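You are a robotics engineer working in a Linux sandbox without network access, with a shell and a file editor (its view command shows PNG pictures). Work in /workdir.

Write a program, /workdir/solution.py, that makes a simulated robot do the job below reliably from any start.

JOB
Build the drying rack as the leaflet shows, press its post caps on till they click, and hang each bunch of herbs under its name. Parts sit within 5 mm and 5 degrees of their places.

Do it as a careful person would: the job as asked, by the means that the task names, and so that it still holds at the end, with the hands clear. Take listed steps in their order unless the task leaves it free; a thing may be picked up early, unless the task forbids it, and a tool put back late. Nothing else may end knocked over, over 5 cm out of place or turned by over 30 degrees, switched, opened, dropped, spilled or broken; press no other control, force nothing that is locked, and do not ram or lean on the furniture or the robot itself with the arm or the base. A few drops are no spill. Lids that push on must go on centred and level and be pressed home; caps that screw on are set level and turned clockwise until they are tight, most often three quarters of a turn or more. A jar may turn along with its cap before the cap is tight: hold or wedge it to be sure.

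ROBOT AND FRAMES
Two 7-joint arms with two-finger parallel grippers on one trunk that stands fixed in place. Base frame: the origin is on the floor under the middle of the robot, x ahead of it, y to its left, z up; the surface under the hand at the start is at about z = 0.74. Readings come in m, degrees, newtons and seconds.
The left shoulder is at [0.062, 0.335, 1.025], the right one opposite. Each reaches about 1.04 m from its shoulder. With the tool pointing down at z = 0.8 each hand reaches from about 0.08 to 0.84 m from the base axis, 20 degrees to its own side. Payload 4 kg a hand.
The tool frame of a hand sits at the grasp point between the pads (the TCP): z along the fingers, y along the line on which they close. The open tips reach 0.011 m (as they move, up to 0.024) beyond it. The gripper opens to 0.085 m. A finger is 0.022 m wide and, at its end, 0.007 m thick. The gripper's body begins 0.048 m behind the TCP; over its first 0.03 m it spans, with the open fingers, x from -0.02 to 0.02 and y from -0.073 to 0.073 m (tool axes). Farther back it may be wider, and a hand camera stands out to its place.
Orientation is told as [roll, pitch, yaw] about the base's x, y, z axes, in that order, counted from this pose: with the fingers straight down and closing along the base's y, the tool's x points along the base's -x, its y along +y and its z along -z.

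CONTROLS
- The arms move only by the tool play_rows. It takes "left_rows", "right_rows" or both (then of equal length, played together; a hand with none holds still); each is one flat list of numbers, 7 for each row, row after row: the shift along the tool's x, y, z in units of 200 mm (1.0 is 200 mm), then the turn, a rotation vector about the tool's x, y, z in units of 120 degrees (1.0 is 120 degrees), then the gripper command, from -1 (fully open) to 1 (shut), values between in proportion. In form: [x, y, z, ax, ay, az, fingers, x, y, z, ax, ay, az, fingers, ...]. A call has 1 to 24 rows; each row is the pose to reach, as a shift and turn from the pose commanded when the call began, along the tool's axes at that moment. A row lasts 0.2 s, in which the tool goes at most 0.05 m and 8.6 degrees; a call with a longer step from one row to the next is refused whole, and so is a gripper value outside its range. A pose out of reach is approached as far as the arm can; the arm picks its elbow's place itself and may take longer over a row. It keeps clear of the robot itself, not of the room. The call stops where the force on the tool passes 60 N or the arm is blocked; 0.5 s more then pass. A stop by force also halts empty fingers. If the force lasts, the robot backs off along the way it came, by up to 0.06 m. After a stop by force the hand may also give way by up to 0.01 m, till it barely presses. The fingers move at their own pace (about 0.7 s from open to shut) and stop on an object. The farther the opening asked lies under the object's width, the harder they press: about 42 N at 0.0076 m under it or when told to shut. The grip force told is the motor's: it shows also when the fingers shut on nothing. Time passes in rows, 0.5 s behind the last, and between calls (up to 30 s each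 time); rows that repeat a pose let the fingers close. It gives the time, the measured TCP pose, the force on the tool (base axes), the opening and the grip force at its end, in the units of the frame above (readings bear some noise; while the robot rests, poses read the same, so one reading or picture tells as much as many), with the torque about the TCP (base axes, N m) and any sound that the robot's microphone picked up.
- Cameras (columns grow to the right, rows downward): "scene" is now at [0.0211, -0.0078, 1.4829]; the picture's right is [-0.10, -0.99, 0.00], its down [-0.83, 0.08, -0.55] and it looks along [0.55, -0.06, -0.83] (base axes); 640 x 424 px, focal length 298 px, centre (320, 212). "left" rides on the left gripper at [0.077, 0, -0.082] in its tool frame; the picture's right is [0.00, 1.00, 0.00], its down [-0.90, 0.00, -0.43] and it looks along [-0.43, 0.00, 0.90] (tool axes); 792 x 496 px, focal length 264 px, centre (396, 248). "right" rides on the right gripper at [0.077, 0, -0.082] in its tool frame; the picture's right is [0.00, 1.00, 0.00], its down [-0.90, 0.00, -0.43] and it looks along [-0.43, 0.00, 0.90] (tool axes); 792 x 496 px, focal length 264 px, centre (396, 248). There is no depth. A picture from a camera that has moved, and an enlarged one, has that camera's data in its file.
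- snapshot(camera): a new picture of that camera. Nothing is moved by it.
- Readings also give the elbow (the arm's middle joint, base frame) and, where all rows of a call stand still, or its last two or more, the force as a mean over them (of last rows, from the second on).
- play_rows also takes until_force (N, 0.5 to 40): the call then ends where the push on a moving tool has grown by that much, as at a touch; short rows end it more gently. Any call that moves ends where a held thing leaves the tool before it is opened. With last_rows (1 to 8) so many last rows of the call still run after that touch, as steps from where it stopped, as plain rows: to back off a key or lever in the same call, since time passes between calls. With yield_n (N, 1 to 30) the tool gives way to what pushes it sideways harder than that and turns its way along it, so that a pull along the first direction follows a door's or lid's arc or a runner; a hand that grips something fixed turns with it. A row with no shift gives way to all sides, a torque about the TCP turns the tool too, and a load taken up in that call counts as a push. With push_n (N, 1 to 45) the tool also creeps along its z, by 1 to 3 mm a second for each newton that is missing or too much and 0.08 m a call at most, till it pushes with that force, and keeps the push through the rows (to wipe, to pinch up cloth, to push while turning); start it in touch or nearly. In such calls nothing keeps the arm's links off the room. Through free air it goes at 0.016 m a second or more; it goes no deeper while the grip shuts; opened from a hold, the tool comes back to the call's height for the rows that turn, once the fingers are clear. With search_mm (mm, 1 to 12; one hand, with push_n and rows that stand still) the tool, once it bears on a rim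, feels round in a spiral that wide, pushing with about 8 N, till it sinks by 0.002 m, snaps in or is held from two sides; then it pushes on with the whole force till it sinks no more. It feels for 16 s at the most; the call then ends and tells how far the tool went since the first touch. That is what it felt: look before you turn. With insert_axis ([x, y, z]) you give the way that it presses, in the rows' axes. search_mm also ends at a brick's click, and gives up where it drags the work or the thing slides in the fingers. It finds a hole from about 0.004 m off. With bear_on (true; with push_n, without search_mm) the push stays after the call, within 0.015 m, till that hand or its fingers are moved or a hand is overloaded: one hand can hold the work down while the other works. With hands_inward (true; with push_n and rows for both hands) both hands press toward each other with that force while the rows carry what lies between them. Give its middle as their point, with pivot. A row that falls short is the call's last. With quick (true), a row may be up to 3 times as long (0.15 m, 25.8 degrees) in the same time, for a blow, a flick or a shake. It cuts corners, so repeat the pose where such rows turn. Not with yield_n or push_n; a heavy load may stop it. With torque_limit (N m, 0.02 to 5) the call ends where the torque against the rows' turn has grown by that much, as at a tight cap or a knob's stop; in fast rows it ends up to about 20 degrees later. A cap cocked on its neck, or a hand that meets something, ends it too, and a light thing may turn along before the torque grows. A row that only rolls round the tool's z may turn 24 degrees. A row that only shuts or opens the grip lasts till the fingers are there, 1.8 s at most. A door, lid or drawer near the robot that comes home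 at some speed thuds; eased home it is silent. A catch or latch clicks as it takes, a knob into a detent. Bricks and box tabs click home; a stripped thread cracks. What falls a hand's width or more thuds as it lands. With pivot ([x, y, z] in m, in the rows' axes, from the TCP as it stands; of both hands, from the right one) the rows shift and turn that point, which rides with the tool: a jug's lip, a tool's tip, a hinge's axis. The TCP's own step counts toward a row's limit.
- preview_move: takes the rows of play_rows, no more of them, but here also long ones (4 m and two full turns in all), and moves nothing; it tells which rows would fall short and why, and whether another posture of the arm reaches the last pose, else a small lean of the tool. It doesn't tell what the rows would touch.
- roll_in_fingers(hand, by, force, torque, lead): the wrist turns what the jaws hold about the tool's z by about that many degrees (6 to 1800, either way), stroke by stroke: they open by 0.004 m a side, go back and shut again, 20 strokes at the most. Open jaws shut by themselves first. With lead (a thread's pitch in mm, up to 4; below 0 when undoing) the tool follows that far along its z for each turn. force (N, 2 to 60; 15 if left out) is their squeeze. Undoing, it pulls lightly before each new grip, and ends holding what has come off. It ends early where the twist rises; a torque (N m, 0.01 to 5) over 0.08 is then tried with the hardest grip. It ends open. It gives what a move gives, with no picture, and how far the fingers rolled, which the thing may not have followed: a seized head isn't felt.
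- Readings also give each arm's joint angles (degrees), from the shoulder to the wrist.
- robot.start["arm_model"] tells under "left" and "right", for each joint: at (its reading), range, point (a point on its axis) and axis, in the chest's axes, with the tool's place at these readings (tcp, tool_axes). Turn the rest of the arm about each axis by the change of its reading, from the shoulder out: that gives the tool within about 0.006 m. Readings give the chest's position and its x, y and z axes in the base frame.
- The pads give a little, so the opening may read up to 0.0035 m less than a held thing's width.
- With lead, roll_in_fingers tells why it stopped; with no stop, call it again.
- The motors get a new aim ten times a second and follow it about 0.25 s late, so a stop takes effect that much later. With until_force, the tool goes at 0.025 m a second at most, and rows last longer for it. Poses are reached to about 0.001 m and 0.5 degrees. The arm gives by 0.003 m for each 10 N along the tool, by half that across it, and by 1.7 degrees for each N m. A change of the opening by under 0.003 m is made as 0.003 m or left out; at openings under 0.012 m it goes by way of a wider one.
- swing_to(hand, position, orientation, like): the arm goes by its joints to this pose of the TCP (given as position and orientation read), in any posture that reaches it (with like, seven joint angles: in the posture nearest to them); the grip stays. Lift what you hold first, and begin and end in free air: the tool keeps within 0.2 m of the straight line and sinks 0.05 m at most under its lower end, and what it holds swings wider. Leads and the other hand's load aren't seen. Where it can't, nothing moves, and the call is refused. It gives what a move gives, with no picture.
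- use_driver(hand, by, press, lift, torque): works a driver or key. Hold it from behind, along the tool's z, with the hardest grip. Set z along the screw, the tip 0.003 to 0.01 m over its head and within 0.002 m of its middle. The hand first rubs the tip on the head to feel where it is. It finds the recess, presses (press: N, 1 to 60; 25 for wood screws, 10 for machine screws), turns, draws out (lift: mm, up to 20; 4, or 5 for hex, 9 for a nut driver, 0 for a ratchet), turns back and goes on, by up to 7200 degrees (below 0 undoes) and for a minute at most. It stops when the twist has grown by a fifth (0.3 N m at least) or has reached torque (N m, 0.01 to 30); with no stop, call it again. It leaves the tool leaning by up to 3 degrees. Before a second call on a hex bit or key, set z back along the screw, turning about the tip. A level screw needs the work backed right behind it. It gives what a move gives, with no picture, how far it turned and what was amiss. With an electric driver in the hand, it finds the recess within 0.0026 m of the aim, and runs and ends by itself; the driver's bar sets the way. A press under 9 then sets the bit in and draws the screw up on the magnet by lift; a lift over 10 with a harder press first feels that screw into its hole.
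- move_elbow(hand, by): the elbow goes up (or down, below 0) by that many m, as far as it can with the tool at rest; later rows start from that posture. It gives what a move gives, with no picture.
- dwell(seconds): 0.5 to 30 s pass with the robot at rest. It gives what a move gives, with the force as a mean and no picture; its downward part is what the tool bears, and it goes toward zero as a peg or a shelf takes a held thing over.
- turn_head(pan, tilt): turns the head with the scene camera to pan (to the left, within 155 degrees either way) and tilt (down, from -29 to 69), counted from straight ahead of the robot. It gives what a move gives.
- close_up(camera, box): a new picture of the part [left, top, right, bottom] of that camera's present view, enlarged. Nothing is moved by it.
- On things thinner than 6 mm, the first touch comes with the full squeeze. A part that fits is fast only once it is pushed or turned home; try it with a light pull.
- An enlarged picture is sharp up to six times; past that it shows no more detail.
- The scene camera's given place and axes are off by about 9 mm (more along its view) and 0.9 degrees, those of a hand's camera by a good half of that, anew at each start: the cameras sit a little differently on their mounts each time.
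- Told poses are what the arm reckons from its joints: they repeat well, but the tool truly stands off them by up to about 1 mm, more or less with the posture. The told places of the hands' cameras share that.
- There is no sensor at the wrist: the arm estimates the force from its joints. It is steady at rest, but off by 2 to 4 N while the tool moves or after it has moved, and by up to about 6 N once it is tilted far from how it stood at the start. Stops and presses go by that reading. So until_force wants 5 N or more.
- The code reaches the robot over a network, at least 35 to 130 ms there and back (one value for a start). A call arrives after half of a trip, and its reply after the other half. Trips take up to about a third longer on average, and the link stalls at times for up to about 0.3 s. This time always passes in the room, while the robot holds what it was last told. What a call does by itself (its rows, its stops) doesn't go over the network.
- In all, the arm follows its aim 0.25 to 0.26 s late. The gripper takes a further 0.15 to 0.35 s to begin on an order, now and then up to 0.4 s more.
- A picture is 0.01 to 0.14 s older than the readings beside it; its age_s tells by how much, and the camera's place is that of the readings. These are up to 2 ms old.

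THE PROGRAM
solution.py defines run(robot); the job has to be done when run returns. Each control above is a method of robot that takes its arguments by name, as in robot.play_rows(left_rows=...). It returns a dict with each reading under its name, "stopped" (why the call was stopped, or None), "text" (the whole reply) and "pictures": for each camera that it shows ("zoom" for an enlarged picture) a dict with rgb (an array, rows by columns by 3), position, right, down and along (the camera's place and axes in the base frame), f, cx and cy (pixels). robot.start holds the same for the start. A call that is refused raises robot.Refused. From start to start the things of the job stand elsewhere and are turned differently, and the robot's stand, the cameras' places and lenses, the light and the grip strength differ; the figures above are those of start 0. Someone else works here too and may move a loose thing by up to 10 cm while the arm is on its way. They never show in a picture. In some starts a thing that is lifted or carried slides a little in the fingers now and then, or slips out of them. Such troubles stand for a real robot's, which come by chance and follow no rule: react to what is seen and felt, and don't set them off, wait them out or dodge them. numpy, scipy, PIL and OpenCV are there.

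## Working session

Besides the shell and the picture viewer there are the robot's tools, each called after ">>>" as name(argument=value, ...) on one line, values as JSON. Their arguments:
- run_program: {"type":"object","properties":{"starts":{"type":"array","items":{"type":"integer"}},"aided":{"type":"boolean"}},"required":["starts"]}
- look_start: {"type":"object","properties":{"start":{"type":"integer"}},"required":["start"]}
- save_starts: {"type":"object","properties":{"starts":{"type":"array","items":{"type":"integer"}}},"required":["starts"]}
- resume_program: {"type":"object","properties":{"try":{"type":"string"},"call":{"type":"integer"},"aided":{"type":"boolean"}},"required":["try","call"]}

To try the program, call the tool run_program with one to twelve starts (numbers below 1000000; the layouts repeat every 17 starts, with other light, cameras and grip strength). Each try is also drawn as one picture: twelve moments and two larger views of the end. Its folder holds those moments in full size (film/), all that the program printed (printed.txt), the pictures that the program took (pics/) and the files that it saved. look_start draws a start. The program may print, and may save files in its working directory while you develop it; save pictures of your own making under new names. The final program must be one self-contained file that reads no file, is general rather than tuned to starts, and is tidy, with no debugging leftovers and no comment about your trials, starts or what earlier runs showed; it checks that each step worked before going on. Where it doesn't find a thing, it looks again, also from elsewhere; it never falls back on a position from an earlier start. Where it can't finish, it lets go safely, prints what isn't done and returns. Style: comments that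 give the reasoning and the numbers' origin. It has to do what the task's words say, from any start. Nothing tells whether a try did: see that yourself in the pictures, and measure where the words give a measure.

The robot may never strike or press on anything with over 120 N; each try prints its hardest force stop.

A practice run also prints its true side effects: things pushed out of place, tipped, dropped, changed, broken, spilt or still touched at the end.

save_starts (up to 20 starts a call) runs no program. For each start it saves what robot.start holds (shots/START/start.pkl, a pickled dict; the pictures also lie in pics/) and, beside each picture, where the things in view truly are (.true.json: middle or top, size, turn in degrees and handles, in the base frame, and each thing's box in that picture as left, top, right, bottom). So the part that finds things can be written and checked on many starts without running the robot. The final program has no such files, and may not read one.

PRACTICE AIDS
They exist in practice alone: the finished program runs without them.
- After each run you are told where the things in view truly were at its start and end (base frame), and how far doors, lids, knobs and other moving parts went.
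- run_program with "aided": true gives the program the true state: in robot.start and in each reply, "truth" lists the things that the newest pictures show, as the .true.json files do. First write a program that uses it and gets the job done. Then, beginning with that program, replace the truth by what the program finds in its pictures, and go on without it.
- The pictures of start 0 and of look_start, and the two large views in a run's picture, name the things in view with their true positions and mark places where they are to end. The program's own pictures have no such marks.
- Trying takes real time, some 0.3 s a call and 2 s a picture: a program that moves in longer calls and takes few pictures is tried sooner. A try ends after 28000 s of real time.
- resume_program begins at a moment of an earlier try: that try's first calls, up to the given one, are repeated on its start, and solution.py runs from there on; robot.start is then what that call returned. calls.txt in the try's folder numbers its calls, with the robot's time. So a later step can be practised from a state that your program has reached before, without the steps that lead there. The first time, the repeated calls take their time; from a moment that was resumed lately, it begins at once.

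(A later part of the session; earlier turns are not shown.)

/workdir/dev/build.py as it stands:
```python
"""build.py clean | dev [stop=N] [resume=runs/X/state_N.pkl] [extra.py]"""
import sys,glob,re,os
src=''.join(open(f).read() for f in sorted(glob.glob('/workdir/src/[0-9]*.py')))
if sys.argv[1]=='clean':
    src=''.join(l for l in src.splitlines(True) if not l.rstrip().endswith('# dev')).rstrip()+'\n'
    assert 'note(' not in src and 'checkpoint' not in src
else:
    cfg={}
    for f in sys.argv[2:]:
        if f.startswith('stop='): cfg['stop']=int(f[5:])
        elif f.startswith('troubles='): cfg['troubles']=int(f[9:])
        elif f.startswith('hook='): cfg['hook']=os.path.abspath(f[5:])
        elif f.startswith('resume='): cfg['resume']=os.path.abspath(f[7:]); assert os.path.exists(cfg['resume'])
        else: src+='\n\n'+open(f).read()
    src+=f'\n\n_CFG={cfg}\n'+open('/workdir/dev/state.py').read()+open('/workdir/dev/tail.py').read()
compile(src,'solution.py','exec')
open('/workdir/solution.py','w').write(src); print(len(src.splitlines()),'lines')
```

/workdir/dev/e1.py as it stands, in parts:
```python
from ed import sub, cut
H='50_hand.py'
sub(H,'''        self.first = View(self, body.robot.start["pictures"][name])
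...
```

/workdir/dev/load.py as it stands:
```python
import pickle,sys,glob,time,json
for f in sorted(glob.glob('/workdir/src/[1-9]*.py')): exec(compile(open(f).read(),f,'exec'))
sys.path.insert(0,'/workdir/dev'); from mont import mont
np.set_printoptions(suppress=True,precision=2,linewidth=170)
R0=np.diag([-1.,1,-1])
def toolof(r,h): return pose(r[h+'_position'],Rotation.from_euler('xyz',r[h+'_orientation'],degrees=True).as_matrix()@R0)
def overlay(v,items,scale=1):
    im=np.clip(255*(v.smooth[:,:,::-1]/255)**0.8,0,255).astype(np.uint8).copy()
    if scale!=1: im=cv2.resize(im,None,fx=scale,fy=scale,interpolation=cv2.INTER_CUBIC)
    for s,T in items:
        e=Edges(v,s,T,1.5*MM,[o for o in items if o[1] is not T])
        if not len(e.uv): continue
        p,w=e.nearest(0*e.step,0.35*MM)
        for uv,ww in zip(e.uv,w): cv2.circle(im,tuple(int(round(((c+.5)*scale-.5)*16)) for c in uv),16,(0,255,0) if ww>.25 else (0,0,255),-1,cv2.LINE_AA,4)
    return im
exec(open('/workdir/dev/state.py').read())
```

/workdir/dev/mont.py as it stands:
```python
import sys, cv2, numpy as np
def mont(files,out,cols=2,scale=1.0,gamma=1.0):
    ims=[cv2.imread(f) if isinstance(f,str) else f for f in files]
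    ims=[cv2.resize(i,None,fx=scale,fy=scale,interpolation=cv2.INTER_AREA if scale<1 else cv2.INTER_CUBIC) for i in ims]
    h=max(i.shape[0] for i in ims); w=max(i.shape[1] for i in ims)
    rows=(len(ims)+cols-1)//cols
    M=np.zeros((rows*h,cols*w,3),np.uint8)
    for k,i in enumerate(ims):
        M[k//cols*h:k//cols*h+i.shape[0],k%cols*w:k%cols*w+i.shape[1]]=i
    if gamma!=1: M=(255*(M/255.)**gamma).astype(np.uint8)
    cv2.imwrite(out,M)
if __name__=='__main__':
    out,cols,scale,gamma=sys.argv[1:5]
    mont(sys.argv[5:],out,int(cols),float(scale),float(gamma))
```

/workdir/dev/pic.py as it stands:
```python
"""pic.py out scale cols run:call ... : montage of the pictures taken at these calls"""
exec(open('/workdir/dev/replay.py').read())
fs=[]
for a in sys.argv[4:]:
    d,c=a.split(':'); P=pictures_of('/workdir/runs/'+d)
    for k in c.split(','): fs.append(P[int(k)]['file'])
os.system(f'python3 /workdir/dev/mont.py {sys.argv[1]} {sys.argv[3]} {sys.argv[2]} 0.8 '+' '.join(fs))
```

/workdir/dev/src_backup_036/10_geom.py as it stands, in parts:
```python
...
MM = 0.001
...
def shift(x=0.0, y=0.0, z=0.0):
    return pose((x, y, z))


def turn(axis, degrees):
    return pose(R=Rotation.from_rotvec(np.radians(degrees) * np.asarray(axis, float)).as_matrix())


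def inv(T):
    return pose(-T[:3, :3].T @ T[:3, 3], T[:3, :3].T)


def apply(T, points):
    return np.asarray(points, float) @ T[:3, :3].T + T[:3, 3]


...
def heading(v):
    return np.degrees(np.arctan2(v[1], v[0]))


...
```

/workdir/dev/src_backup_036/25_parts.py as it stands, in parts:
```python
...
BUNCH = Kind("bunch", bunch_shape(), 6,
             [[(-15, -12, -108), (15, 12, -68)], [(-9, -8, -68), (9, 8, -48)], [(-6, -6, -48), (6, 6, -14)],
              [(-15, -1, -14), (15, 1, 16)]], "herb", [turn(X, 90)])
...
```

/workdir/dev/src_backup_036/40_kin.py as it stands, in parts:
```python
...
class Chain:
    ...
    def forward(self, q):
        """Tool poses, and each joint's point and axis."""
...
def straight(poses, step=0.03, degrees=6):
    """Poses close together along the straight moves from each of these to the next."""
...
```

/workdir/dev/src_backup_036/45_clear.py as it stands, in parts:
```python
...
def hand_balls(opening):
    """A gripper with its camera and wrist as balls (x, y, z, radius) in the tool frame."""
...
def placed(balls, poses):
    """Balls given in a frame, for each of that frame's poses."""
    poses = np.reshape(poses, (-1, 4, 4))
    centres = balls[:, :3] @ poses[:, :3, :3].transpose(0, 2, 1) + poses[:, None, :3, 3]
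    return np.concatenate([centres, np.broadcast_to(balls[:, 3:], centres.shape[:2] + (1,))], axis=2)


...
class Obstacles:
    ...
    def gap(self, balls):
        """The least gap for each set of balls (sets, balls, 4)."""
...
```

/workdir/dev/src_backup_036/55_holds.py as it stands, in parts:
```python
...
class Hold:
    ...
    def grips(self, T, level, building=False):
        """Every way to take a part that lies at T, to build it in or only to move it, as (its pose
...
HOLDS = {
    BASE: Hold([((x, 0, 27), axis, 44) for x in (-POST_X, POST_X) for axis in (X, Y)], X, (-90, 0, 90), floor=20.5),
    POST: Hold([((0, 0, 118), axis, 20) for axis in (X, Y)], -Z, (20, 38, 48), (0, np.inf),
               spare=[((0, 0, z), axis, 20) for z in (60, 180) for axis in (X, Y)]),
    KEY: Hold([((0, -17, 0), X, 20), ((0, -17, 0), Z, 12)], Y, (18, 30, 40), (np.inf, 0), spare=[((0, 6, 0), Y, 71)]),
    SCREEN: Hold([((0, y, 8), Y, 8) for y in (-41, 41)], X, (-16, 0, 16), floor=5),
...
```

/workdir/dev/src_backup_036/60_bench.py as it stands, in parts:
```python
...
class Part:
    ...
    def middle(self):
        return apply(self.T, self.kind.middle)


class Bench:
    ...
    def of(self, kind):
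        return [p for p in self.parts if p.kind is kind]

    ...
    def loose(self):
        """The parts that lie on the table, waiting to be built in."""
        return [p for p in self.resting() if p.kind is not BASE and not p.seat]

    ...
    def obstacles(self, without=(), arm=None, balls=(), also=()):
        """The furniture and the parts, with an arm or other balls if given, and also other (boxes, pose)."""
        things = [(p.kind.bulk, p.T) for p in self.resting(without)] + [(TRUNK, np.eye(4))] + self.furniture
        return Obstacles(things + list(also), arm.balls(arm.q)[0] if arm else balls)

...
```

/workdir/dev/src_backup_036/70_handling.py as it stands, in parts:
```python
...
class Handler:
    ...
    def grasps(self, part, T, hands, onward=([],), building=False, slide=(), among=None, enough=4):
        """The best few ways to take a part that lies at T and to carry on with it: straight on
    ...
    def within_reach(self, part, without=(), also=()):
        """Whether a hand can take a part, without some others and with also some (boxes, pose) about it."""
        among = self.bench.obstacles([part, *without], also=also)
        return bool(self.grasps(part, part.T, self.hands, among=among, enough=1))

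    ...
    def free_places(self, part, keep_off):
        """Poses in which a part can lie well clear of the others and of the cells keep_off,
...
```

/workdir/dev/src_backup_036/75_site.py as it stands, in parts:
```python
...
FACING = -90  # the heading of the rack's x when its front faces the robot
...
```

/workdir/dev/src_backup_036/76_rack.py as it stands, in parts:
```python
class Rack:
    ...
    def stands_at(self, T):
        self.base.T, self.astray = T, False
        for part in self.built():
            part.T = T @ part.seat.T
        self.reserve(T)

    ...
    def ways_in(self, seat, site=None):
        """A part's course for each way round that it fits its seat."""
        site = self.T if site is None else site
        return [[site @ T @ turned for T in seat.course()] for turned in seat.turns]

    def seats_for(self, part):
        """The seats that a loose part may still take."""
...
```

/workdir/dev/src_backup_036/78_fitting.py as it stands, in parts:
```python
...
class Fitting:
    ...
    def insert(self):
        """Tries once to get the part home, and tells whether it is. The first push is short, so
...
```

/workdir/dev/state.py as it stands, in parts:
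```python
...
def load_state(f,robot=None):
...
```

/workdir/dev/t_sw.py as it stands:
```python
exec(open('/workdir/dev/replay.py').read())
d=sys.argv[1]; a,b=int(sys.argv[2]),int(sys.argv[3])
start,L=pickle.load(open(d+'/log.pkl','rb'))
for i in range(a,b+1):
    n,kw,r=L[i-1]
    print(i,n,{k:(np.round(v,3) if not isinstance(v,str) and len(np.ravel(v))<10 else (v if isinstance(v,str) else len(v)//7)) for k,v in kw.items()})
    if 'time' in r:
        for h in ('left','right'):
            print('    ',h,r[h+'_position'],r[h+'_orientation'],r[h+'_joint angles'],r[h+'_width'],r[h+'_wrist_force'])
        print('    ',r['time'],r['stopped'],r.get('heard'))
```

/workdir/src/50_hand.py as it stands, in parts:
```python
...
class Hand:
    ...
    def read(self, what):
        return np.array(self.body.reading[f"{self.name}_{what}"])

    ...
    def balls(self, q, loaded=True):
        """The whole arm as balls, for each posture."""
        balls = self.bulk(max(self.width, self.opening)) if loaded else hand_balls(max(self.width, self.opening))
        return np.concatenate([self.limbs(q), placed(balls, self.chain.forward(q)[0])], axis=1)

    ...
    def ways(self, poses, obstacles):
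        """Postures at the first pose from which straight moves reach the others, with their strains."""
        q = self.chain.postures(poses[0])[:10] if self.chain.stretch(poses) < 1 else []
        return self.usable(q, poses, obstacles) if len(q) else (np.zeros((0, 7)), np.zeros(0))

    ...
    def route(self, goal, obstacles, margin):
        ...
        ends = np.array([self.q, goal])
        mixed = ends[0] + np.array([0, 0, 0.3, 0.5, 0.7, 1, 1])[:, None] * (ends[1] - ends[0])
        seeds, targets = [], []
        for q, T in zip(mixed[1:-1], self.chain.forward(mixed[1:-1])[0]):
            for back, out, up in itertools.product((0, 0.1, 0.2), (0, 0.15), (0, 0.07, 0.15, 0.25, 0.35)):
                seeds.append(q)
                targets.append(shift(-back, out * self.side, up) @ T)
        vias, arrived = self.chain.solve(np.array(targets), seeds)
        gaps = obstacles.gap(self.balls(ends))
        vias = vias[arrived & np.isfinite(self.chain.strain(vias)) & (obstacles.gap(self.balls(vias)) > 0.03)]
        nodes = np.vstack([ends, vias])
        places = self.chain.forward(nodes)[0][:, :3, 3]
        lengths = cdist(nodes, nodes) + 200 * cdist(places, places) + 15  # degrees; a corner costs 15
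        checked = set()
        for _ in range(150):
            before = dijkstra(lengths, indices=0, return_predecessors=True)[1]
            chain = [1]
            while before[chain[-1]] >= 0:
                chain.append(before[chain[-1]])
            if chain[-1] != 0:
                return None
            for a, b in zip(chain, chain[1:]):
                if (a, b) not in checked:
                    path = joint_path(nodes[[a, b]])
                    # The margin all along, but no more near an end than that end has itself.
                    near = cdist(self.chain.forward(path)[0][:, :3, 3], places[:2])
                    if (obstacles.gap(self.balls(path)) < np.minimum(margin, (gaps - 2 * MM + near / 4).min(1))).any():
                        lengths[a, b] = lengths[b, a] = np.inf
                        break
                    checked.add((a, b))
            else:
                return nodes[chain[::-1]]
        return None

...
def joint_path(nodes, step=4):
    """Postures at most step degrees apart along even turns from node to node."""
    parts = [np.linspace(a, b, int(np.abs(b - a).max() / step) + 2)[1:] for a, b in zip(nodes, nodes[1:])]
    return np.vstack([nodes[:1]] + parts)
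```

```bash
cd /workdir; cat > /tmp/t1.py <<'E'
import sys
exec(open('/workdir/dev/replay.py').read())
np.set_printoptions(precision=3,suppress=True,linewidth=200)
for st in (551,569):
  B=load_state(f'runs/037_start134/state_{st}.pkl'); b=B.bench
  print('rack',B.rack.T[:3,3],heading(B.rack.T[:,0]))
  for h in B.hands: h.load=None
  for p in b.loose():
    if p.middle[1]>-0.12 and p.middle[0]>0.6:
        print(p.kind.name,p.middle,heading(p.T[:,2]),B.within_reach(p),B.within_reach(p,also=b.reserved[:-2]))
        gs=B.grasps(p,p.T,B.hands,enough=20)
        for g in gs:
            T=p.T@inv(g.grip); print(g.hand.name,round(g.cost,2),T[:3,3],T[:3,2],T[:3,0])
        seat=B.rack.seats_for(p)[0]
        print('direct',[(g.hand.name,g.cost) for g in B.grasps(p,p.T,B.hands,B.rack.ways_in(seat),True)])
        pl=B.free_places(p,False); print(len(pl))
        for T in pl[:3]:
            down=[shift(z=0.05)@T,T]
            print(apply(T,p.kind.middle),heading(T[:,2]),[(g.hand.name,g.cost) for g in B.grasps(p,p.T,B.hands,[down],enough=2)])
E
timeout 200 python3 /tmp/t1.py; cat src/55_holds.py
```

```text
rack [0.531 0.062 0.74 ] -99.61745988986654
bunch [ 0.635 -0.103  0.75 ] 8.347197710619108 True True
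right 1.21 [ 0.65  -0.101  0.766] [ 0.129  0.019 -0.991] [0.981 0.144 0.131]
right 1.26 [ 0.653 -0.1    0.764] [-0. -0. -1.] [ 0.989  0.145 -0.   ]
right 1.49 [ 0.648 -0.101  0.766] [ 0.256  0.038 -0.966] [0.956 0.14  0.259]
right 1.97 [ 0.653 -0.1    0.764] [ 0.  0. -1.] [-0.989 -0.145 -0.   ]
right 2.01 [ 0.655 -0.1    0.766] [-0.129 -0.019 -0.991] [ 0.981  0.144 -0.131]
right 2.22 [ 0.65  -0.101  0.766] [ 0.129  0.019 -0.991] [-0.981 -0.144 -0.131]
left 3.28 [ 0.65  -0.101  0.766] [ 0.129  0.019 -0.991] [0.981 0.144 0.131]
right 3.28 [ 0.655 -0.1    0.766] [-0.129 -0.019 -0.991] [-0.981 -0.144  0.131]
left 3.93 [ 0.65  -0.101  0.766] [ 0.129  0.019 -0.991] [-0.981 -0.144 -0.131]
direct []
12625
[ 0.615 -0.112  0.751] 68.36810841111544 [('right', np.float64(1.6496157467096522)), ('right', np.float64(3.9283472027930015))]
[ 0.615 -0.112  0.751] -111.6318915888846 [('right', np.float64(2.024141368542946)), ('right', np.float64(2.9414920924165475))]
[ 0.615 -0.094  0.751] 68.36810841111544 [('right', np.float64(1.6465946006867123)), ('right', np.float64(3.9581555268872233))]
rack [0.521 0.042 0.739] -94.52367089612268
bunch [ 0.635 -0.103  0.75 ] 8.347197710619108 True True
right 1.28 [ 0.65  -0.101  0.766] [ 0.129  0.019 -0.991] [0.981 0.144 0.131]
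right 1.35 [ 0.653 -0.1    0.764] [-0. -0. -1.] [ 0.989  0.145 -0.   ]
right 2.06 [ 0.653 -0.1    0.764] [ 0.  0. -1.] [-0.989 -0.145 -0.   ]
right 2.1 [ 0.655 -0.1    0.766] [-0.129 -0.019 -0.991] [ 0.981  0.144 -0.131]
left 3.34 [ 0.65  -0.101  0.766] [ 0.129  0.019 -0.991] [0.981 0.144 0.131]
right 3.37 [ 0.655 -0.1    0.766] [-0.129 -0.019 -0.991] [-0.981 -0.144  0.131]
right 3.95 [ 0.65  -0.101  0.766] [ 0.129  0.019 -0.991] [-0.981 -0.144 -0.131]
left 5.63 [ 0.65  -0.101  0.766] [ 0.129  0.019 -0.991] [-0.981 -0.144 -0.131]
direct []
12742
[ 0.633 -0.112  0.751] 68.36810841111544 [('right', np.float64(1.7114842179552896)), ('right', np.float64(1.7536593186465623))]
[ 0.633 -0.112  0.751] 98.36810841111543 [('right', np.float64(1.8991740002529998)), ('right', np.float64(1.9907043822807546))]
[ 0.633 -0.112  0.751] -111.6318915888846 [('right', np.float64(2.0148892447110494)), ('right', np.float64(2.142261322649106))]
# ---------------------------------------------------------------- how the parts are held, and where they go

class Hold:
    """How a kind of part is held. places are (point between the pads in mm, closing axis or None
    for a round part, width in mm); spare ones are for moving a part that the others can't get at.
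    For building it in, the fingers must lean towards the part's axis along by (least, best, most)
    degrees. camera is what it costs to have the camera on the side that this axis points to, and
    on the other. The tips stay floor mm above the table."""

    def __init__(self, places, along, lean, camera=(0, 0), floor=1.2, spare=()):
        self.places, self.spare = places, list(spare)
        self.along, self.lean, self.camera, self.floor = along, lean, camera, floor * MM

    def grips(self, T, level, building=False):
        """Every way to take a part that lies at T, to build it in or only to move it, as (its pose
        in the tool frame, width, cost)."""
        for point, axis, width in self.places + ([] if building else self.spare):
            if axis is not None:
                closings = [T[:3, :3] @ axis]
            else:
                closings = [unit(np.cross(T[:3, 2], Z))] if abs(T[2, 2]) < 0.99 else [X, Y, unit(X + Y), unit(X - Y)]
            p, spare = apply(T, np.array(point) * MM), any(point is place[0] for place in self.spare)
            for closing, flip, lean in itertools.product(closings, (0, 180), np.arange(-45, 46, 7.5)):
                if abs(closing[2]) < 0.3:
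                    tool = turn(Z, heading(closing) + 90 + flip) @ DOWN @ turn(Y, lean)
                    ahead = tool[:3, 2]
                    lowest = level + self.floor + 11 * MM * np.hypot(*ahead[:2])  # a leaning pad's corner dips
                    tool[:3, 3] = p + ahead * (min(0.01, (lowest - p[2]) / ahead[2]) - tip_reach(width * MM))
                    grip = inv(tool) @ T
                    cost = self.awkwardness(grip) if building else (lean / 20) ** 2 + 2 * spare
                    if np.isfinite(cost):
                        yield grip, width * MM, cost

    def awkwardness(self, grip):
        """How ill a grip suits building the part in; infinite if it won't do."""
        side, _, ahead = grip[:3, :3] @ self.along
        least, best, most = self.lean
        lean = np.degrees(np.arcsin(np.clip(ahead, -1, 1)))
        return ((lean - best) / 20) ** 2 + self.camera[int(side < 0)] if least <= lean <= most else np.inf


# The leans keep the hand off the rack and let its camera see the joint.
HOLDS = {
    BASE: Hold([((x, 0, 27), axis, 44) for x in (-POST_X, POST_X) for axis in (X, Y)], X, (-90, 0, 90), floor=20.5),
    POST: Hold([((0, 0, 118), axis, 20) for axis in (X, Y)], -Z, (20, 38, 48), (0, np.inf),
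               spare=[((0, 0, z), axis, 20) for z in (60, 180) for axis in (X, Y)]),
    KEY: Hold([((0, -17, 0), X, 20), ((0, -17, 0), Z, 12)], Y, (18, 30, 40), (np.inf, 0), spare=[((0, 6, 0), Y, 71)]),
    SCREEN: Hold([((0, y, 8), Y, 8) for y in (-41, 41)], X, (-16, 0, 16), floor=5),
    RAIL: Hold([((0, 0, 9), Y, 24)], X, (-25, 0, 25), floor=2, spare=[((x, 0, 9), Y, 24) for x in (-39, 39)]),
    CAP: Hold([((0, 0, 11), None, 22)], -Z, (5, 22, 50), (0, 0.7), spare=[((0, 0, 14), Z, 28)]),
    BUNCH: Hold([((0, 0, -28), None, 12)], -Z, (-10, 12, 35), (2.5, 0)),
}


# For each kind: the parts that it meets; how far in (mm) it has to be for a picture to tell that it
# has found its joint; and how far short of home it may be let go, since some drop the rest of the way.
FITS = {POST: ((BASE,), 8, 3), KEY: ((BASE, POST), 7, 2.2), SCREEN: ((POST,), 42, 4),
        RAIL: ((POST,), 10, 3), CAP: ((POST, RAIL), 6, 2), BUNCH: ((RAIL,), 8, 2)}


class Seat:
    """A place in the rack, in mm. The part goes the last depth mm along way, first meeting the
    rack at the joints, and is then still high by drop: a bunch is lowered from there, and a cap is
    let go to be pressed. It may be turned by any of turns about axis."""

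    def __init__(self, name, kind, place, way, depth, joints, turns=(0, 180), axis=Z, drop=0.0):
        self.name, self.kind, self.T, self.way = name, kind, pose(np.array(place) * MM), way
        self.depth, self.joints, self.drop = depth * MM, np.array(joints) * MM, drop * MM
        self.turns = [turn(axis, angle) for angle in turns]
        self.hosts, self.entry, self.slack = FITS[kind][0], FITS[kind][1] * MM, FITS[kind][2] * MM
        self.release = self.T if kind is BUNCH else self.before(0)

    def before(self, distance):
        """The part's pose in the rack's frame, that far short of the end of its way in."""
        return pose(self.drop * Z - distance * self.way) @ self.T

    def course(self):
        """Its poses from 40 mm before the joint to where it is let go."""
        return [self.before(self.depth + 0.04), self.before(0), self.release]


def leaflet():
    """The seats in the leaflet's order."""
    sides = (("left", -POST_X), ("right", POST_X))
    top, shoulder = SOCKET_FLOOR + POST_TIP, SOCKET_FLOOR + POST_SHOULDER
    tips = [(x, 0, top) for _, x in sides]
    seats = [Seat(f"the {side} post", POST, (x, 0, SOCKET_FLOOR), -Z, SOCKET_TOP - SOCKET_FLOOR, [(x, 0, SOCKET_TOP)])
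             for side, x in sides]
    for name, z in zip(("lower", "upper"), SOCKET_FLOOR + np.array(KEY_HOLES)):
        seats += [Seat(f"the {name} {side} key", KEY, (x, -10, z), Y, 42, [(x, -10, z)], axis=Y) for side, x in sides]
        seats.append(Seat(f"the {name} screen", SCREEN, (0, 0, z + 6), -Z, top - z - 6, tips))
    seats.append(Seat("the rail", RAIL, (0, 0, shoulder), -Z, top - shoulder, tips, turns=(0,)))
    z = shoulder + RAIL_HEIGHT
    # Pads that hold a cap about its middle reach 3 mm past its mouth, so it is let go 5 mm above the rail.
    seats += [Seat(f"the {side} cap", CAP, (x, 0, z), -Z, top - z - 5, [(x, 0, top)], range(0, 360, 45), drop=5)
              for side, x in sides]
    # The leaflet has the loops 29 mm before the rail's middle line. A loop's top corner comes to
    # rest on the peg when its middle is 8 mm under the peg's axis.
    z = shoulder + RAIL_HEIGHT / 2
    seats += [Seat(f"the bunch for peg {i + 1}", BUNCH, (x, -29, z - 8), Y, PEG_TIP - 29, [(x, -PEG_TIP, z)], drop=8)
              for i, x in enumerate(map(peg_x, range(6)))]
    return seats
```

```bash
cd /workdir; grep -B2 -E 'TROUBLE the rack' runs/0{2[5-9],3}*_start*/notes.txt | grep -E 'rack' | cut -c1-170 | head -60; cat src/75_site.py; python3 dev/t_sw.py runs/037_start134 551 558 | cut -c1-200 | grep -vE '^ +[0-9]'
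```

```text
runs/026_start71/notes.txt-[617 1099s] rack 0.02 0.05 873 [16.06 23.45 -0.51 -0.03  0.02  6.93]
runs/026_start71/notes.txt-[617 1099s] rack 0.12 0.07 326 [ 136.04 -111.04   -0.31    0.02    0.02   -8.34]
runs/026_start71/notes.txt:[617 1099s] TROUBLE the rack can't be found
runs/026_start71/notes.txt-[621 1166s] rack 0.02 0.03 883 [-6.63 24.48 -0.03 -0.   -0.01  5.54]
runs/026_start71/notes.txt-[621 1166s] rack 0.12 0.06 309 [ 136.86 -109.61   -0.06    0.06    0.01   -8.99]
runs/026_start71/notes.txt:[621 1166s] TROUBLE the rack can't be found
runs/026_start71/notes.txt-[625 1234s] rack 0.02 0.04 856 [-6.56 22.61 -0.1  -0.01 -0.01  6.33]
runs/026_start71/notes.txt-[625 1234s] rack 0.12 0.06 300 [ 134.27 -112.4    -0.22    0.05    0.01   -7.7 ]
runs/026_start71/notes.txt:[625 1234s] TROUBLE the rack can't be found
runs/026_start71/notes.txt-[629 1301s] rack 0.02 0.04 860 [-5.8  22.08 -0.22 -0.03 -0.04  6.08]
runs/026_start71/notes.txt-[629 1301s] rack 0.12 0.06 293 [ 135.4  -112.73   -0.49    0.02   -0.04   -7.64]
runs/026_start71/notes.txt:[629 1301s] TROUBLE the rack can't be found
runs/026_start83/notes.txt-[251 447s] rack 0 0.71 516 [ 8.11 -0.84 -1.66 -0.19  0.08  0.  ]
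runs/026_start83/notes.txt:[251 447s] TROUBLE the rack has been moved
runs/027_start110/notes.txt-[69 175s] rack 0 0.84 243 [ 7.43 -3.39  1.95  0.06  0.05 -0.47]
runs/027_start110/notes.txt:[69 175s] TROUBLE the rack has been moved
runs/027_start110/notes.txt-[182 422s] rack 0 0.57 373 [-12.91  -1.12  -1.42   0.15   0.32   0.89]
runs/027_start110/notes.txt:[182 422s] TROUBLE the rack has been moved
runs/027_start110/notes.txt-[226 511s] rack 0 0.73 262 [-3.65  8.55 -1.94  0.21  0.26  0.13]
runs/027_start110/notes.txt:[226 511s] TROUBLE the rack has been moved
runs/027_start110/notes.txt-[432 917s] rack 0 0.53 396 [-6.4   6.2   3.03 -0.01  0.35  1.13]
runs/027_start110/notes.txt:[432 917s] TROUBLE the rack has been moved
runs/033_start125/notes.txt-[211 435s] rack 0 0.65 487 [-3.78  7.86 -2.76 -0.23  0.04 -0.11]
runs/033_start125/notes.txt:[211 435s] TROUBLE the rack has been moved
runs/033_start127/notes.txt-[359 735s] rack 0 0.7 489 [ 1.77  8.51 -2.14  0.12 -0.01  0.47]
runs/033_start127/notes.txt:[359 735s] TROUBLE the rack has been moved
runs/037_start134/notes.txt-[569 1054s] rack 0 0.29 627 [-0.44 -4.23  1.04  0.1   0.1  -0.65]
runs/037_start134/notes.txt-[569 1054s] rack 0.02 0.5 650 [21.6  -6.35 -1.12  0.06  0.12  5.09]
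runs/037_start134/notes.txt:[569 1054s] TROUBLE the rack has been moved
# ---------------------------------------------------------------- where the rack is built

FACING = -90  # the heading of the rack's x when its front faces the robot


def unfitness(x, y, yaw, shoulders, margin):
    """How far a place of the base is from being fit for building, in metres; 0 if it is. With
    its fingers down a hand gets the rail over the posts up to 0.69 m from its shoulder, and with
    them level it needs 0.5 m of room before the pegs."""
    reach = np.max([np.hypot(x - s[0], y - s[1]) for s in shoulders], axis=0)
    return (np.maximum(0, reach - 0.69 + margin) + np.maximum(0, 0.5 + margin - x)
            + np.maximum(0, np.radians(np.abs(wrap(yaw - FACING)) - 15) * 0.3 + 3 * margin))


def slide_path(bench, base, shoulders):
    """Poses along which the base can slide to a fit place, over as little as may be of the other
    parts. It is the cheapest way through a lattice of places (9 mm) and headings (5 degrees)."""
    (x, y), yaw = base.T[:2, 3], heading(base.T[:, 0])
    plan, every = bench.plan, 3
    # Costs per cell covered: the rail is soon lifted, other parts are best given a wide berth.
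    rails, others = ([p for p in bench.loose() if (p.kind is RAIL) == rail] for rail in (True, False))
    touch = 1.0 * bench.covered(others, 4 * MM)
    costs = 50.0 * ~bench.top + touch + 0.005 * bench.covered(others, 0.018) + 0.002 * bench.covered(rails, 6 * MM)
    swing = wrap(FACING - yaw)
    yaws = yaw + 5 * np.arange(np.floor(min(swing, 0) / 5) - 3, np.ceil(max(swing, 0) / 5) + 4)
    start = np.rint(plan.index((x, y))).astype(int)
    rows, columns = (np.unique(np.clip(s + every * np.arange(*span), s % every, n - 1 - (n - 1 - s) % every))
                     for s, span, n in zip(start, ((-42, 10), (-24, 25)), plan.shape))
    stamps = [centred(BASE, plan.cell).outline(BASE, turn(Z, a)).astype(np.float32) for a in yaws]
    cost, touch = (np.array([cv2.filter2D(cells, -1, stamp)[np.ix_(rows, columns)] for stamp in stamps])
                   for cells in (costs, touch))
    cost += 1 + 30 * (touch > 0.5)
    nodes = np.arange(cost.size).reshape(cost.shape)
    tails, heads, lengths = [], [], []
    for step in itertools.product((-1, 0, 1), repeat=3):
        if step > (0, 0, 0):
            a, b = (nodes[tuple(slice(max(0, d), n + min(0, d)) for d, n in zip(way, nodes.shape))].ravel()
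                    for way in (step, np.negative(step)))
            tails, heads = tails + [a], heads + [b]
            lengths.append(np.linalg.norm(step) * (cost.flat[a] + cost.flat[b]) / 2)
    links = np.concatenate(tails), np.concatenate(heads)
    graph = csr_matrix((np.concatenate(lengths), links), shape=(cost.size, cost.size))
    first = nodes[np.abs(yaws - yaw).argmin(), np.searchsorted(rows, start[0]), np.searchsorted(columns, start[1])]
    total, before = dijkstra(graph, False, first, True)
    grid = np.meshgrid(yaws, x + (rows - start[0]) * plan.cell, y + (columns - start[1]) * plan.cell, indexing="ij")
    node = np.argmin(total + 5 * cost.ravel() + 1e5 * unfitness(grid[1], grid[2], grid[0], shoulders, 0.01).ravel())
    way = [node]
    while way[-1] != first:
        way.append(before[way[-1]])
    way = np.array([g.flat[way[::-1]] for g in grid]).T
    way[1:-1] = (way[:-2] + way[1:-1] + way[2:]) / 3
    return [shift(px, py, base.T[2, 3]) @ turn(Z, a) for a, px, py in way]


551 close_up {'camera': 'left', 'box': array([309, 128, 499, 247])}
552 swing_to {'hand': 'right', 'position': array([ 0.43, -0.32,  1.12]), 'orientation': array([ 42.7 ,  24.49, 160.74]), 'like': array([ 29.55,  17.45,  -6.  ,  90.77,  42.1 ,  98.91, -68.28])}
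     left [0.4566, 0.3315, 1.0822] [-1.1, -63.2, -73.5] [-21.9, 24.5, 24.8, 104.0, -58.9, 99.7, -41.9] 0.0853 [-2.0, 3.1, 0.6]
     right [0.4297, -0.3218, 1.1219] [42.6, 24.4, 160.6] [28.9, 17.4, -6.7, 90.6, 42.1, 99.1, -68.3] 0.0229 [1.8, -0.4, 0.2]
553 swing_to {'hand': 'right', 'position': array([ 0.32, -0.52,  1.08]), 'orientation': array([  0.,  -0., 135.]), 'like': array([-18.5 ,   1.28,  18.46,  99.03,  -0.42,  79.75,  -7.96])}
     left [0.4566, 0.3314, 1.0822] [-1.1, -63.2, -73.5] [-21.9, 24.5, 24.8, 104.0, -58.9, 99.7, -41.9] 0.0853 [-3.1, 3.6, -1.1]
     right [0.3201, -0.52, 1.0799] [-0.1, 0.1, 135.0] [-19.6, 1.2, 17.4, 99.0, -0.4, 79.6, -7.9] 0.0229 [0.1, 0.7, -0.2]
554 play_rows {'right_rows': 2}
     left [0.4566, 0.3315, 1.0822] [-1.1, -63.2, -73.5] [-21.9, 24.5, 24.8, 104.0, -58.9, 99.7, -41.9] 0.0853 [-3.1, 3.6, -1.1]
     right [0.3201, -0.5196, 1.08] [-0.1, 0.1, 135.1] [-19.6, 1.2, 17.3, 99.1, -0.4, 79.6, -8.0] 0.0229 [0.1, 0.3, -0.2]
555 play_rows {'left_rows': 14}
     left [0.3202, 0.5198, 1.0802] [0.0, -0.2, -135.0] [-14.5, 1.3, 22.7, 99.0, -0.6, 80.0, -7.8] 0.0853 [-1.2, 0.1, 0.0]
     right [0.3202, -0.5196, 1.08] [0.0, 0.1, 135.1] [-19.6, 1.2, 17.3, 99.1, -0.4, 79.6, -8.0] 0.0229 [-0.5, -0.1, 0.4]
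556 play_rows {'right_rows': 14}
     left [0.3202, 0.5198, 1.08] [0.0, -0.2, -134.9] [-14.5, 1.4, 22.7, 99.0, -0.6, 80.0, -7.8] 0.0853 [-1.7, 1.9, 1.6]
     right [0.4169, -0.1614, 0.8449] [0.0, -0.4, -170.1] [19.7, 28.2, -7.3, 112.4, 5.1, 40.1, -20.2] 0.0229 [-0.8, -0.1, 0.8]
557 play_rows {'right_rows': array([0.  , 0.  , 0.  , 0.  , 0.  , 0.  , 0.43])}
     left [0.3202, 0.5198, 1.08] [0.0, -0.2, -134.9] [-14.5, 1.4, 22.7, 99.0, -0.6, 80.0, -7.8] 0.0853 [-1.7, 1.9, 1.6]
     right [0.4171, -0.1616, 0.8452] [-0.1, -0.4, -170.1] [19.6, 28.2, -7.3, 112.4, 5.1, 40.0, -20.1] 0.0229 [-0.9, -0.2, 0.8]
558 close_up {'camera': 'right', 'box': array([234, 139, 554, 339])}
```

```bash
cd /workdir; python3 dev/t_sw.py runs/037_start134 547 550 | cut -c1-200 | grep -vE '^ +left'; cat > /tmp/t1.py <<'E'
import sys
exec(open('/workdir/dev/replay.py').read())
np.set_printoptions(precision=3,suppress=True,linewidth=200)
B=load_state('runs/037_start134/state_551.pkl'); b=B.bench
h=B.hands[1]
ob=b.obstacles(arm=h.other)
def prof(a,c,loaded=False):
    p=joint_path(np.array([a,c]),2); T=h.chain.forward(p)[0]
    for q,t in zip(p,T):
        bl=h.balls(q)[0]; g=ob.gap(bl[:,None]); i=g.argmin()
        if g[i]<0.035: print(t[:3,3],round(g[i]*1000,1),i,bl[i])
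print(h.q); prof(h.q,[28.9,17.4,-6.7,90.6,42.1,99.1,-68.3])
print()
B2=load_state('runs/037_start134/state_563.pkl'); h=B2.hands[1]; ob=B2.bench.obstacles(arm=h.other)
prof(h.q,[51.1,41.8,-12.8,112.7,42.0,63.9,-86.4]); print(); prof([54.8,43.5,-14.9,112.4,47.8,68.7,-96.4],[71.2,61.4,-17.6,90.7,99.6,102.7,-150.0])
E
timeout 200 python3 /tmp/t1.py
```

```text
547 play_rows {'right_rows': 6}
     right [0.5056, 0.1662, 0.9628] [2.9, 74.3, 164.4] [63.3, 62.6, -24.5, 66.8, 92.4, 96.4, -127.4] 0.0121 [2.2, -1.5, 0.7]
     1011.7 None None
548 play_rows {'right_rows': array([0.  , 0.  , 0.  , 0.  , 0.  , 0.  , 0.47])}
     right [0.5055, 0.1662, 0.9628] [2.9, 74.3, 164.4] [63.3, 62.6, -24.5, 66.8, 92.4, 96.4, -127.4] 0.0229 [2.1, -1.7, 0.5]
     1012.8 None None
549 play_rows {'right_rows': 8}
     right [0.4422, 0.1883, 0.9813] [2.9, 74.2, 164.4] [69.1, 62.2, -26.3, 64.2, 90.0, 102.5, -126.5] 0.0229 [1.4, -1.1, -0.4]
     1015.0 None None
550 close_up {'camera': 'right', 'box': array([279, 138, 521, 289])}
[  69.1   62.2  -26.3   64.2   90.   102.5 -126.5]
[0.442 0.188 0.981] -23.5 10 [0.16  0.283 1.065 0.062]
[0.453 0.172 0.989] -10.0 10 [0.175 0.277 1.076 0.062]
[0.463 0.155 0.997] 5.2 10 [0.19  0.27  1.087 0.062]
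[0.472 0.139 1.004] 8.0 48 [0.484 0.116 1.    0.004]
[0.481 0.121 1.012] -3.8 19 [0.501 0.126 0.997 0.004]
[0.488 0.104 1.019] 7.2 44 [0.496 0.081 1.008 0.004]
[0.495 0.086 1.026] 6.5 19 [0.516 0.089 1.01  0.004]
[0.502 0.067 1.033] 9.5 19 [0.522 0.07  1.016 0.004]
[0.507 0.049 1.04 ] 15.5 19 [0.527 0.051 1.022 0.004]
[0.512 0.03  1.046] 21.4 19 [0.531 0.031 1.028 0.004]
[0.516 0.011 1.052] 27.1 19 [0.534 0.012 1.034 0.004]
[ 0.519 -0.007  1.058] 32.9 19 [ 0.537 -0.008  1.039  0.004]
[ 0.521 -0.026  1.064] 26.5 44 [ 0.522 -0.051  1.055  0.004]
[ 0.522 -0.045  1.07 ] 27.6 44 [ 0.523 -0.07   1.061  0.004]
[ 0.523 -0.064  1.075] 30.6 20 [ 0.534 -0.061  1.058  0.004]
[ 0.523 -0.083  1.08 ] 34.3 20 [ 0.533 -0.08   1.063  0.004]

[ 0.418 -0.161  0.816] 15.1 40 [ 0.472 -0.126  0.971  0.033]
[ 0.411 -0.16   0.814] 15.0 40 [ 0.468 -0.121  0.968  0.033]
[ 0.405 -0.159  0.812] 16.0 40 [ 0.463 -0.117  0.965  0.033]
[ 0.399 -0.158  0.811] 18.0 40 [ 0.459 -0.114  0.962  0.033]
[ 0.394 -0.157  0.809] 19.8 40 [ 0.454 -0.11   0.959  0.033]
[ 0.388 -0.156  0.808] 21.4 40 [ 0.45  -0.107  0.956  0.033]
[ 0.383 -0.156  0.807] 23.7 40 [ 0.446 -0.103  0.954  0.033]
[ 0.378 -0.156  0.806] 26.3 40 [ 0.442 -0.1    0.951  0.033]
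[ 0.373 -0.156  0.805] 29.2 40 [ 0.437 -0.097  0.949  0.033]
[ 0.369 -0.156  0.804] 32.4 40 [ 0.433 -0.094  0.946  0.033]
[ 0.364 -0.156  0.804] 34.3 16 [ 0.446 -0.126  0.884  0.024]

[ 0.392 -0.099  0.853] 33.3 83 [ 0.432 -0.089  0.857  0.008]
[ 0.399 -0.09   0.857] 27.2 83 [ 0.439 -0.08   0.863  0.008]
[ 0.406 -0.081  0.861] 25.7 83 [ 0.445 -0.07   0.869  0.008]
[ 0.413 -0.071  0.865] 20.9 83 [ 0.451 -0.06   0.875  0.008]
[ 0.419 -0.061  0.87 ] 17.1 83 [ 0.457 -0.05   0.881  0.008]
[ 0.424 -0.051  0.874] 16.0 81 [ 0.45  -0.045  0.876  0.008]
[ 0.43  -0.04   0.879] 15.1 27 [ 0.451 -0.04   0.87   0.004]
[ 0.434 -0.029  0.884] 16.0 23 [ 0.452 -0.031  0.871  0.004]
[ 0.438 -0.018  0.889] 16.8 19 [ 0.453 -0.021  0.871  0.004]
[ 0.442 -0.006  0.895] 18.7 19 [ 0.458 -0.009  0.877  0.004]
[0.445 0.005 0.9  ] 20.9 71 [ 0.443 -0.009  0.87   0.01 ]
[0.448 0.017 0.906] 20.5 70 [ 0.438 -0.003  0.856  0.016]
[0.45  0.029 0.911] 18.3 70 [0.442 0.01  0.861 0.016]
[0.451 0.041 0.917] 17.1 70 [0.446 0.024 0.866 0.016]
[0.452 0.053 0.923] 17.5 70 [0.449 0.037 0.871 0.016]
[0.452 0.066 0.929] 18.8 69 [0.448 0.048 0.861 0.016]
[0.451 0.078 0.935] 17.5 80 [0.473 0.08  0.969 0.008]
[0.45  0.09  0.941] 13.5 80 [0.47  0.092 0.976 0.008]
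[0.449 0.102 0.947] 12.9 3 [ 0.15  -0.107  1.169  0.062]
[0.446 0.114 0.954] 10.3 3 [ 0.148 -0.104  1.166  0.062]
[0.443 0.126 0.96 ] 7.8 3 [ 0.146 -0.102  1.163  0.062]
[0.44  0.137 0.966] 5.2 3 [ 0.144 -0.099  1.16   0.062]
```

```bash
cd /workdir; python3 dev/pic.py pics/m.png 0.8 2 037_start134:550,551,558,569 && echo ok
```

```text
ok
```

```bash
cd /workdir; cat > /tmp/e.py <<'E'
import sys
sys.path.insert(0,'/workdir/dev'); from ed import sub, cut
sub('50_hand.py','''        gaps = obstacles.gap(self.balls(ends))
        vias = vias''','''        vias = vias''')
sub('50_hand.py','''        checked = set()
''','''        # The margin holds all along, except about a ball that has less at an end, and near that end.
        tight = np.array([(obstacles.gap(balls[:, None]) + cdist(balls[:, :3], balls[:, :3]) / 4).min(1)
                          for balls in self.balls(ends)]) - 2 * MM
        checked = set()
''')
sub('50_hand.py','''                    path = joint_path(nodes[[a, b]])
                    # The margin all along, but no more near an end than that end has itself.
                    near = cdist(self.chain.forward(path)[0][:, :3, 3], places[:2])
                    if (obstacles.gap(self.balls(path)) < np.minimum(margin, (gaps - 2 * MM + near / 4).min(1))).any():
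''','''                    path = joint_path(nodes[[a, b]], 2)
                    near = cdist(self.chain.forward(path)[0][:, :3, 3], places[:2])
                    least = np.minimum(margin, (tight + near[:, :, None] / 4).min(1))
                    if (obstacles.gap(self.balls(path).reshape(-1, 1, 4)) < least.ravel()).any():
''')
E
python3 /tmp/e.py; python3 dev/build.py dev troubles=12;  V=1 timeout 300 python3 dev/t_sim.py runs/037_start134/state_551.pkl 2>&1 | cut -c1-160 | grep -vE 'pushed|reach|aim|took|watch' | head -30; cat dev/mid.sh
```

```text
2826 lines
0 fill the bunch for peg 2 right 4.242284922348194 [ 0.4  -0.16  0.75]
0 ease out left -0.023522281296835965 -0.010746475548715148
1 ease out left -0.010746475548715148 0.004778850449094568
3 rows right 3 to [-52.77   2.29 -17.07  98.05   0.68  79.74  -9.4 ] strain 0.017250994544341012 0.02016029035032897
3 rows left 2 to [-12.63   1.17  24.54  99.16  -0.49  79.77  -7.76] strain 0.03564159814207307 0.02032695257269177
3 rows right 2 to [  0.17  32.89 -35.33 111.94  27.11  43.54 -41.2 ] strain 0.12979297090050285 0.08654946867345653
4 swing right 3 [  2.2   36.08 -32.68 113.63  30.42  38.9  -44.06] to [  69.74   61.47  -20.49   89.19   99.38  103.91 -147.64] 2.2329624039427767
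4 rows left 2 to [-17.44  21.01  24.42 109.1  -60.28  95.63 -42.81] strain 0.10518089056303644 0.005271141861578709
4 fill the bunch for peg 3 right 3.0464416823664164 [ 0.62 -0.33  0.75]
4 rows left 2 to [-12.81   1.18  24.36  99.15  -0.49  79.77  -7.76] strain 0.03511183006120112 0.02032695257269177
7 rows right 4 to [-19.03  67.78 -49.37  45.07  35.34  91.97 -41.7 ] strain 0.7723412811526058 0.4601373956020629
9 rows right 4 to [  63.88   50.2   -26.93   97.94   91.31   94.12 -145.09] strain 0.8523766315454421 0.8176897921593289
9 rows left 2 to [-13.67  17.73  22.76 113.73 -62.11  90.78 -44.21] strain 0.03390448029200526 0.017544311195177954
9 fill the bunch for peg 4 right 2.687928541092432 [ 0.43 -0.29  0.75]
9 rows left 2 to [-12.71   1.18  24.46  99.16  -0.49  79.77  -7.76] strain 0.03539138328494557 0.02032695257269177
10 rows right 5 to [-20.63  56.52 -50.56  81.31  32.52  82.43 -32.78] strain 0.4955113414151463 0.22901985353073587
10 rows right 4 to [  61.06   42.28  -27.02  104.35   84.97   85.94 -143.63] strain 0.45518896785504875 0.4419658991474362
11 rows left 2 to [ -9.92  14.7   20.46 117.76 -64.5   85.61 -45.89] strain 0.02627343170307924 0.009757001826403704
12 aside bunch 4 4.738277680144597 [ 0.61 -0.11  0.75]
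12 rows left 2 to [-12.72   1.18  24.45  99.16  -0.49  79.77  -7.76] strain 0.03536600565053532 0.02032695257269177
15 rows right 4 to [  2.99  54.6  -41.08  71.04  40.8   60.97 -39.43] strain 0.46499040431451494 0.2894376996217725
15 rows right 3 to [  18.06   55.04  -12.97   63.77   18.53   69.54 -145.53] strain 0.3402099825815769 0.3186745142283527
16 fill the bunch for peg 5 right 2.537787859808062 [ 0.61 -0.11  0.75]
16 rows right 2 to [ -22.51   47.39  -38.58   98.92    0.43   27.38 -114.59] strain 0.3813519421580597 0.22343837216987494
17 rows right 4 to [  59.55   34.41  -24.23  110.97   80.04   76.54 -141.46] strain 0.1992560415188856 0.20239794021854027
18 rows left 2 to [ -6.14  12.02  17.56 121.16 -67.46  80.13 -47.7 ] strain 0.01888611536247091 0.00421844798459429
18 fill the bunch for peg 6 right 2.9382534494831134 [ 0.42 -0.23  0.75]
18 rows left 2 to [-12.79   1.18  24.38  99.15  -0.49  79.77  -7.76] strain 0.0351634473509451 0.02032695257269177
19 rows right 4 to [ -6.36  56.23 -30.88  72.2   14.46  85.69 -26.94] strain 0.3781485709327825 0.29996948269587137
19 rows right 4 to [  62.57   29.12  -17.62  117.87   78.17   70.21 -142.86] strain 0.09674060993385585 0.09382049132372114
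# mid.sh first_seed: offline jobs with parts moved in mid-job
i=$1; for f in $(cat dev/states.txt); do i=$((i+1)); echo "$f $i"; done | MID=${MID:-0.5} xargs -P2 -L1 sh -c 'timeout 200 python3 dev/t_sim.py $0 $1 > /tmp/mid_$1.txt 2>&1'
```

```bash
cd /workdir; cat dev/t_map.py | head -40; cat > /tmp/t1.py <<'E'
import sys
exec(open('/workdir/dev/replay.py').read())
np.set_printoptions(precision=3,suppress=True,linewidth=200)
B=load_state(f'runs/037_start134/state_569.pkl'); b=B.bench
for h in B.hands: h.load=None
p=b.of(BUNCH)[2]
ob=b.obstacles()
for seat in B.rack.seats[-6:]:
    out=[]
    for grip,w,c in HOLDS[BUNCH].grips(p.T,b.level,True):
        for chain in B.rack.ways_in(seat):
            tools=[U@inv(grip) for U in chain]
            g=ob.gap(placed(hand_balls(w+6*MM),straight(tools,0.01))).min()
            for h in B.hands:
                q,s=h.ways(tools,ob)
                if len(q): out.append((h.name[0],round(c,1),round(g*1000),round(s.min(),1)))
    print(seat.name,out)
E
timeout 200 python3 /tmp/t1.py
```

```text
"""map of a state and why the part for the next seat can't be had"""
exec(open('/workdir/dev/replay.py').read())
ims=[]
for f in sys.argv[1:]:
    B=load_state(f); b=B.bench; seat=B.rack.undone()[0]
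    parts=[p for p in b.loose() if seat in B.rack.seats_for(p)]
    img=np.zeros(b.plan.shape+(3,),np.uint8); img[b.top]=(90,60,30)
    for p in b.parts: img[b.covered([p],0)]=(0,0,255) if p in parts else (200,200,200)
    ims.append(cv2.resize(img[::-1,::-1],None,fx=1.5,fy=1.5,interpolation=cv2.INTER_NEAREST))
    for p in parts:
        print(f,seat.name,p.middle,heading(p.T[:,2]),heading(p.T[:,1]),'reach',B.within_reach(p),'alone',bool(B.grasps(p,p.T,B.hands,among=b.obstacles(b.parts))),'nothing',bool(B.grasps(p,p.T,B.hands,among=Obstacles([(TRUNK,np.eye(4))],()))))
        G=list(HOLDS[p.kind].grips(p.T,b.level))
        print('  stretch',[round(min(h.chain.stretch([p.T@inv(g)]) for g,_,_ in G),3) for h in B.hands], 'rack',B.rack.T[:2,3])
w=max(i.shape[1] for i in ims)
cv2.imwrite('pics/m.png',np.vstack([np.pad(i,((0,6),(0,w-i.shape[1]),(0,0))) for i in ims]))
the bunch for peg 1 [('r', np.float64(2.5), -2, np.float64(2.9)), ('r', np.float64(2.5), -2, np.float64(1.0)), ('r', np.float64(2.9), -2, np.float64(0.8)), ('r', np.float64(3.4), -2, np.float64(0.5)), ('r', np.float64(0.9), -2, np.float64(0.5)), ('r', np.float64(0.4), -2, np.float64(0.7)), ('r', np.float64(0.0), -2, np.float64(1.0)), ('r', np.float64(0.0), -2, np.float64(2.7)), ('r', np.float64(0.3), -2, np.float64(2.1))]
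the bunch for peg 2 [('r', np.float64(2.5), 2, np.float64(1.1)), ('r', np.float64(2.9), 2, np.float64(0.6)), ('r', np.float64(3.4), 2, np.float64(0.4)), ('r', np.float64(0.9), 2, np.float64(0.4)), ('r', np.float64(0.4), 2, np.float64(0.6))]
the bunch for peg 3 [('l', np.float64(3.4), 6, np.float64(1.2)), ('r', np.float64(3.4), 6, np.float64(0.2)), ('l', np.float64(0.9), 6, np.float64(1.2)), ('r', np.float64(0.9), 6, np.float64(0.2))]
the bunch for peg 4 [('l', np.float64(3.4), 6, np.float64(0.4)), ('r', np.float64(3.4), 6, np.float64(0.1)), ('l', np.float64(0.9), 6, np.float64(0.4)), ('r', np.float64(0.9), 6, np.float64(0.1))]
the bunch for peg 5 [('l', np.float64(3.4), 6, np.float64(0.1)), ('r', np.float64(3.4), 6, np.float64(0.1)), ('l', np.float64(0.9), 6, np.float64(0.1)), ('r', np.float64(0.9), 6, np.float64(0.1))]
the bunch for peg 6 []
```

```bash
cd /workdir; cat > /tmp/t1.py <<'E'
import sys,os
os.environ['OMP_NUM_THREADS']=os.environ['OPENBLAS_NUM_THREADS']='1'
exec(open('/workdir/dev/replay.py').read())
B=load_state(f'runs/037_start134/state_569.pkl'); b=B.bench
for h in B.hands: h.load=None
p=b.of(BUNCH)[2]
b.parts=[q for q in b.parts if q.kind is not BUNCH]
G=[(g,w,c) for g,w,c in HOLDS[BUNCH].grips(p.T,b.level,True) if c<2]
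print([round(c,1) for _,_,c in G])
for x in map(float,sys.argv[1:]):
  for y in (0,0.05,0.1,0.15):
    row=[]
    for yaw in (-15,-7,0,7,15):
        B.rack.stands_at(shift(x,y,b.level)@turn(Z,FACING+yaw)); ob=b.obstacles(); n=[]
        for seat in B.rack.seats[-6:]:
            n.append(sum(any(len(h.ways([U@inv(grip) for U in chain],ob)[0]) for chain in B.rack.ways_in(seat)[:1] for h in B.hands) for grip,w,c in G))
        row.append(''.join(map(str,n)))
    print(x,y,row,flush=True)
E
(timeout 550 python3 /tmp/t1.py 0.51 0.55 > /tmp/a.txt &  timeout 550 python3 /tmp/t1.py 0.53 0.57 > /tmp/b.txt; wait); cat /tmp/a.txt /tmp/b.txt
```

```text
[np.float64(0.9), np.float64(0.4), np.float64(0.0), np.float64(0.0), np.float64(0.3), np.float64(0.8)]
0.51 0 ['000000', '000000', '000000', '000000', '000000']
0.51 0.05 ['000000', '000000', '000000', '000000', '000000']
0.51 0.1 ['000000', '000000', '000000', '000000', '000000']
0.51 0.15 ['000000', '000000', '000000', '000000', '000000']
0.55 0 ['000000', '000000', '000000', '000000', '000000']
0.55 0.05 ['000000', '000000', '000000', '000000', '000000']
0.55 0.1 ['000000', '000000', '000000', '000000', '000000']
0.55 0.15 ['000000', '000000', '000000', '000000', '000000']
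[np.float64(0.9), np.float64(0.4), np.float64(0.0), np.float64(0.0), np.float64(0.3), np.float64(0.8)]
0.53 0 ['000000', '000000', '000000', '000000', '000000']
0.53 0.05 ['000000', '000000', '000000', '000000', '000000']
0.53 0.1 ['000000', '000000', '000000', '000000', '000000']
0.53 0.15 ['000000', '000000', '000000', '000000', '000000']
0.57 0 ['000000', '000000', '000000', '000000', '000000']
0.57 0.05 ['000000', '000000', '000000', '000000', '000000']
0.57 0.1 ['000000', '000000', '000000', '000000', '000000']
0.57 0.15 ['000000', '000000', '000000', '000000', '000000']
```

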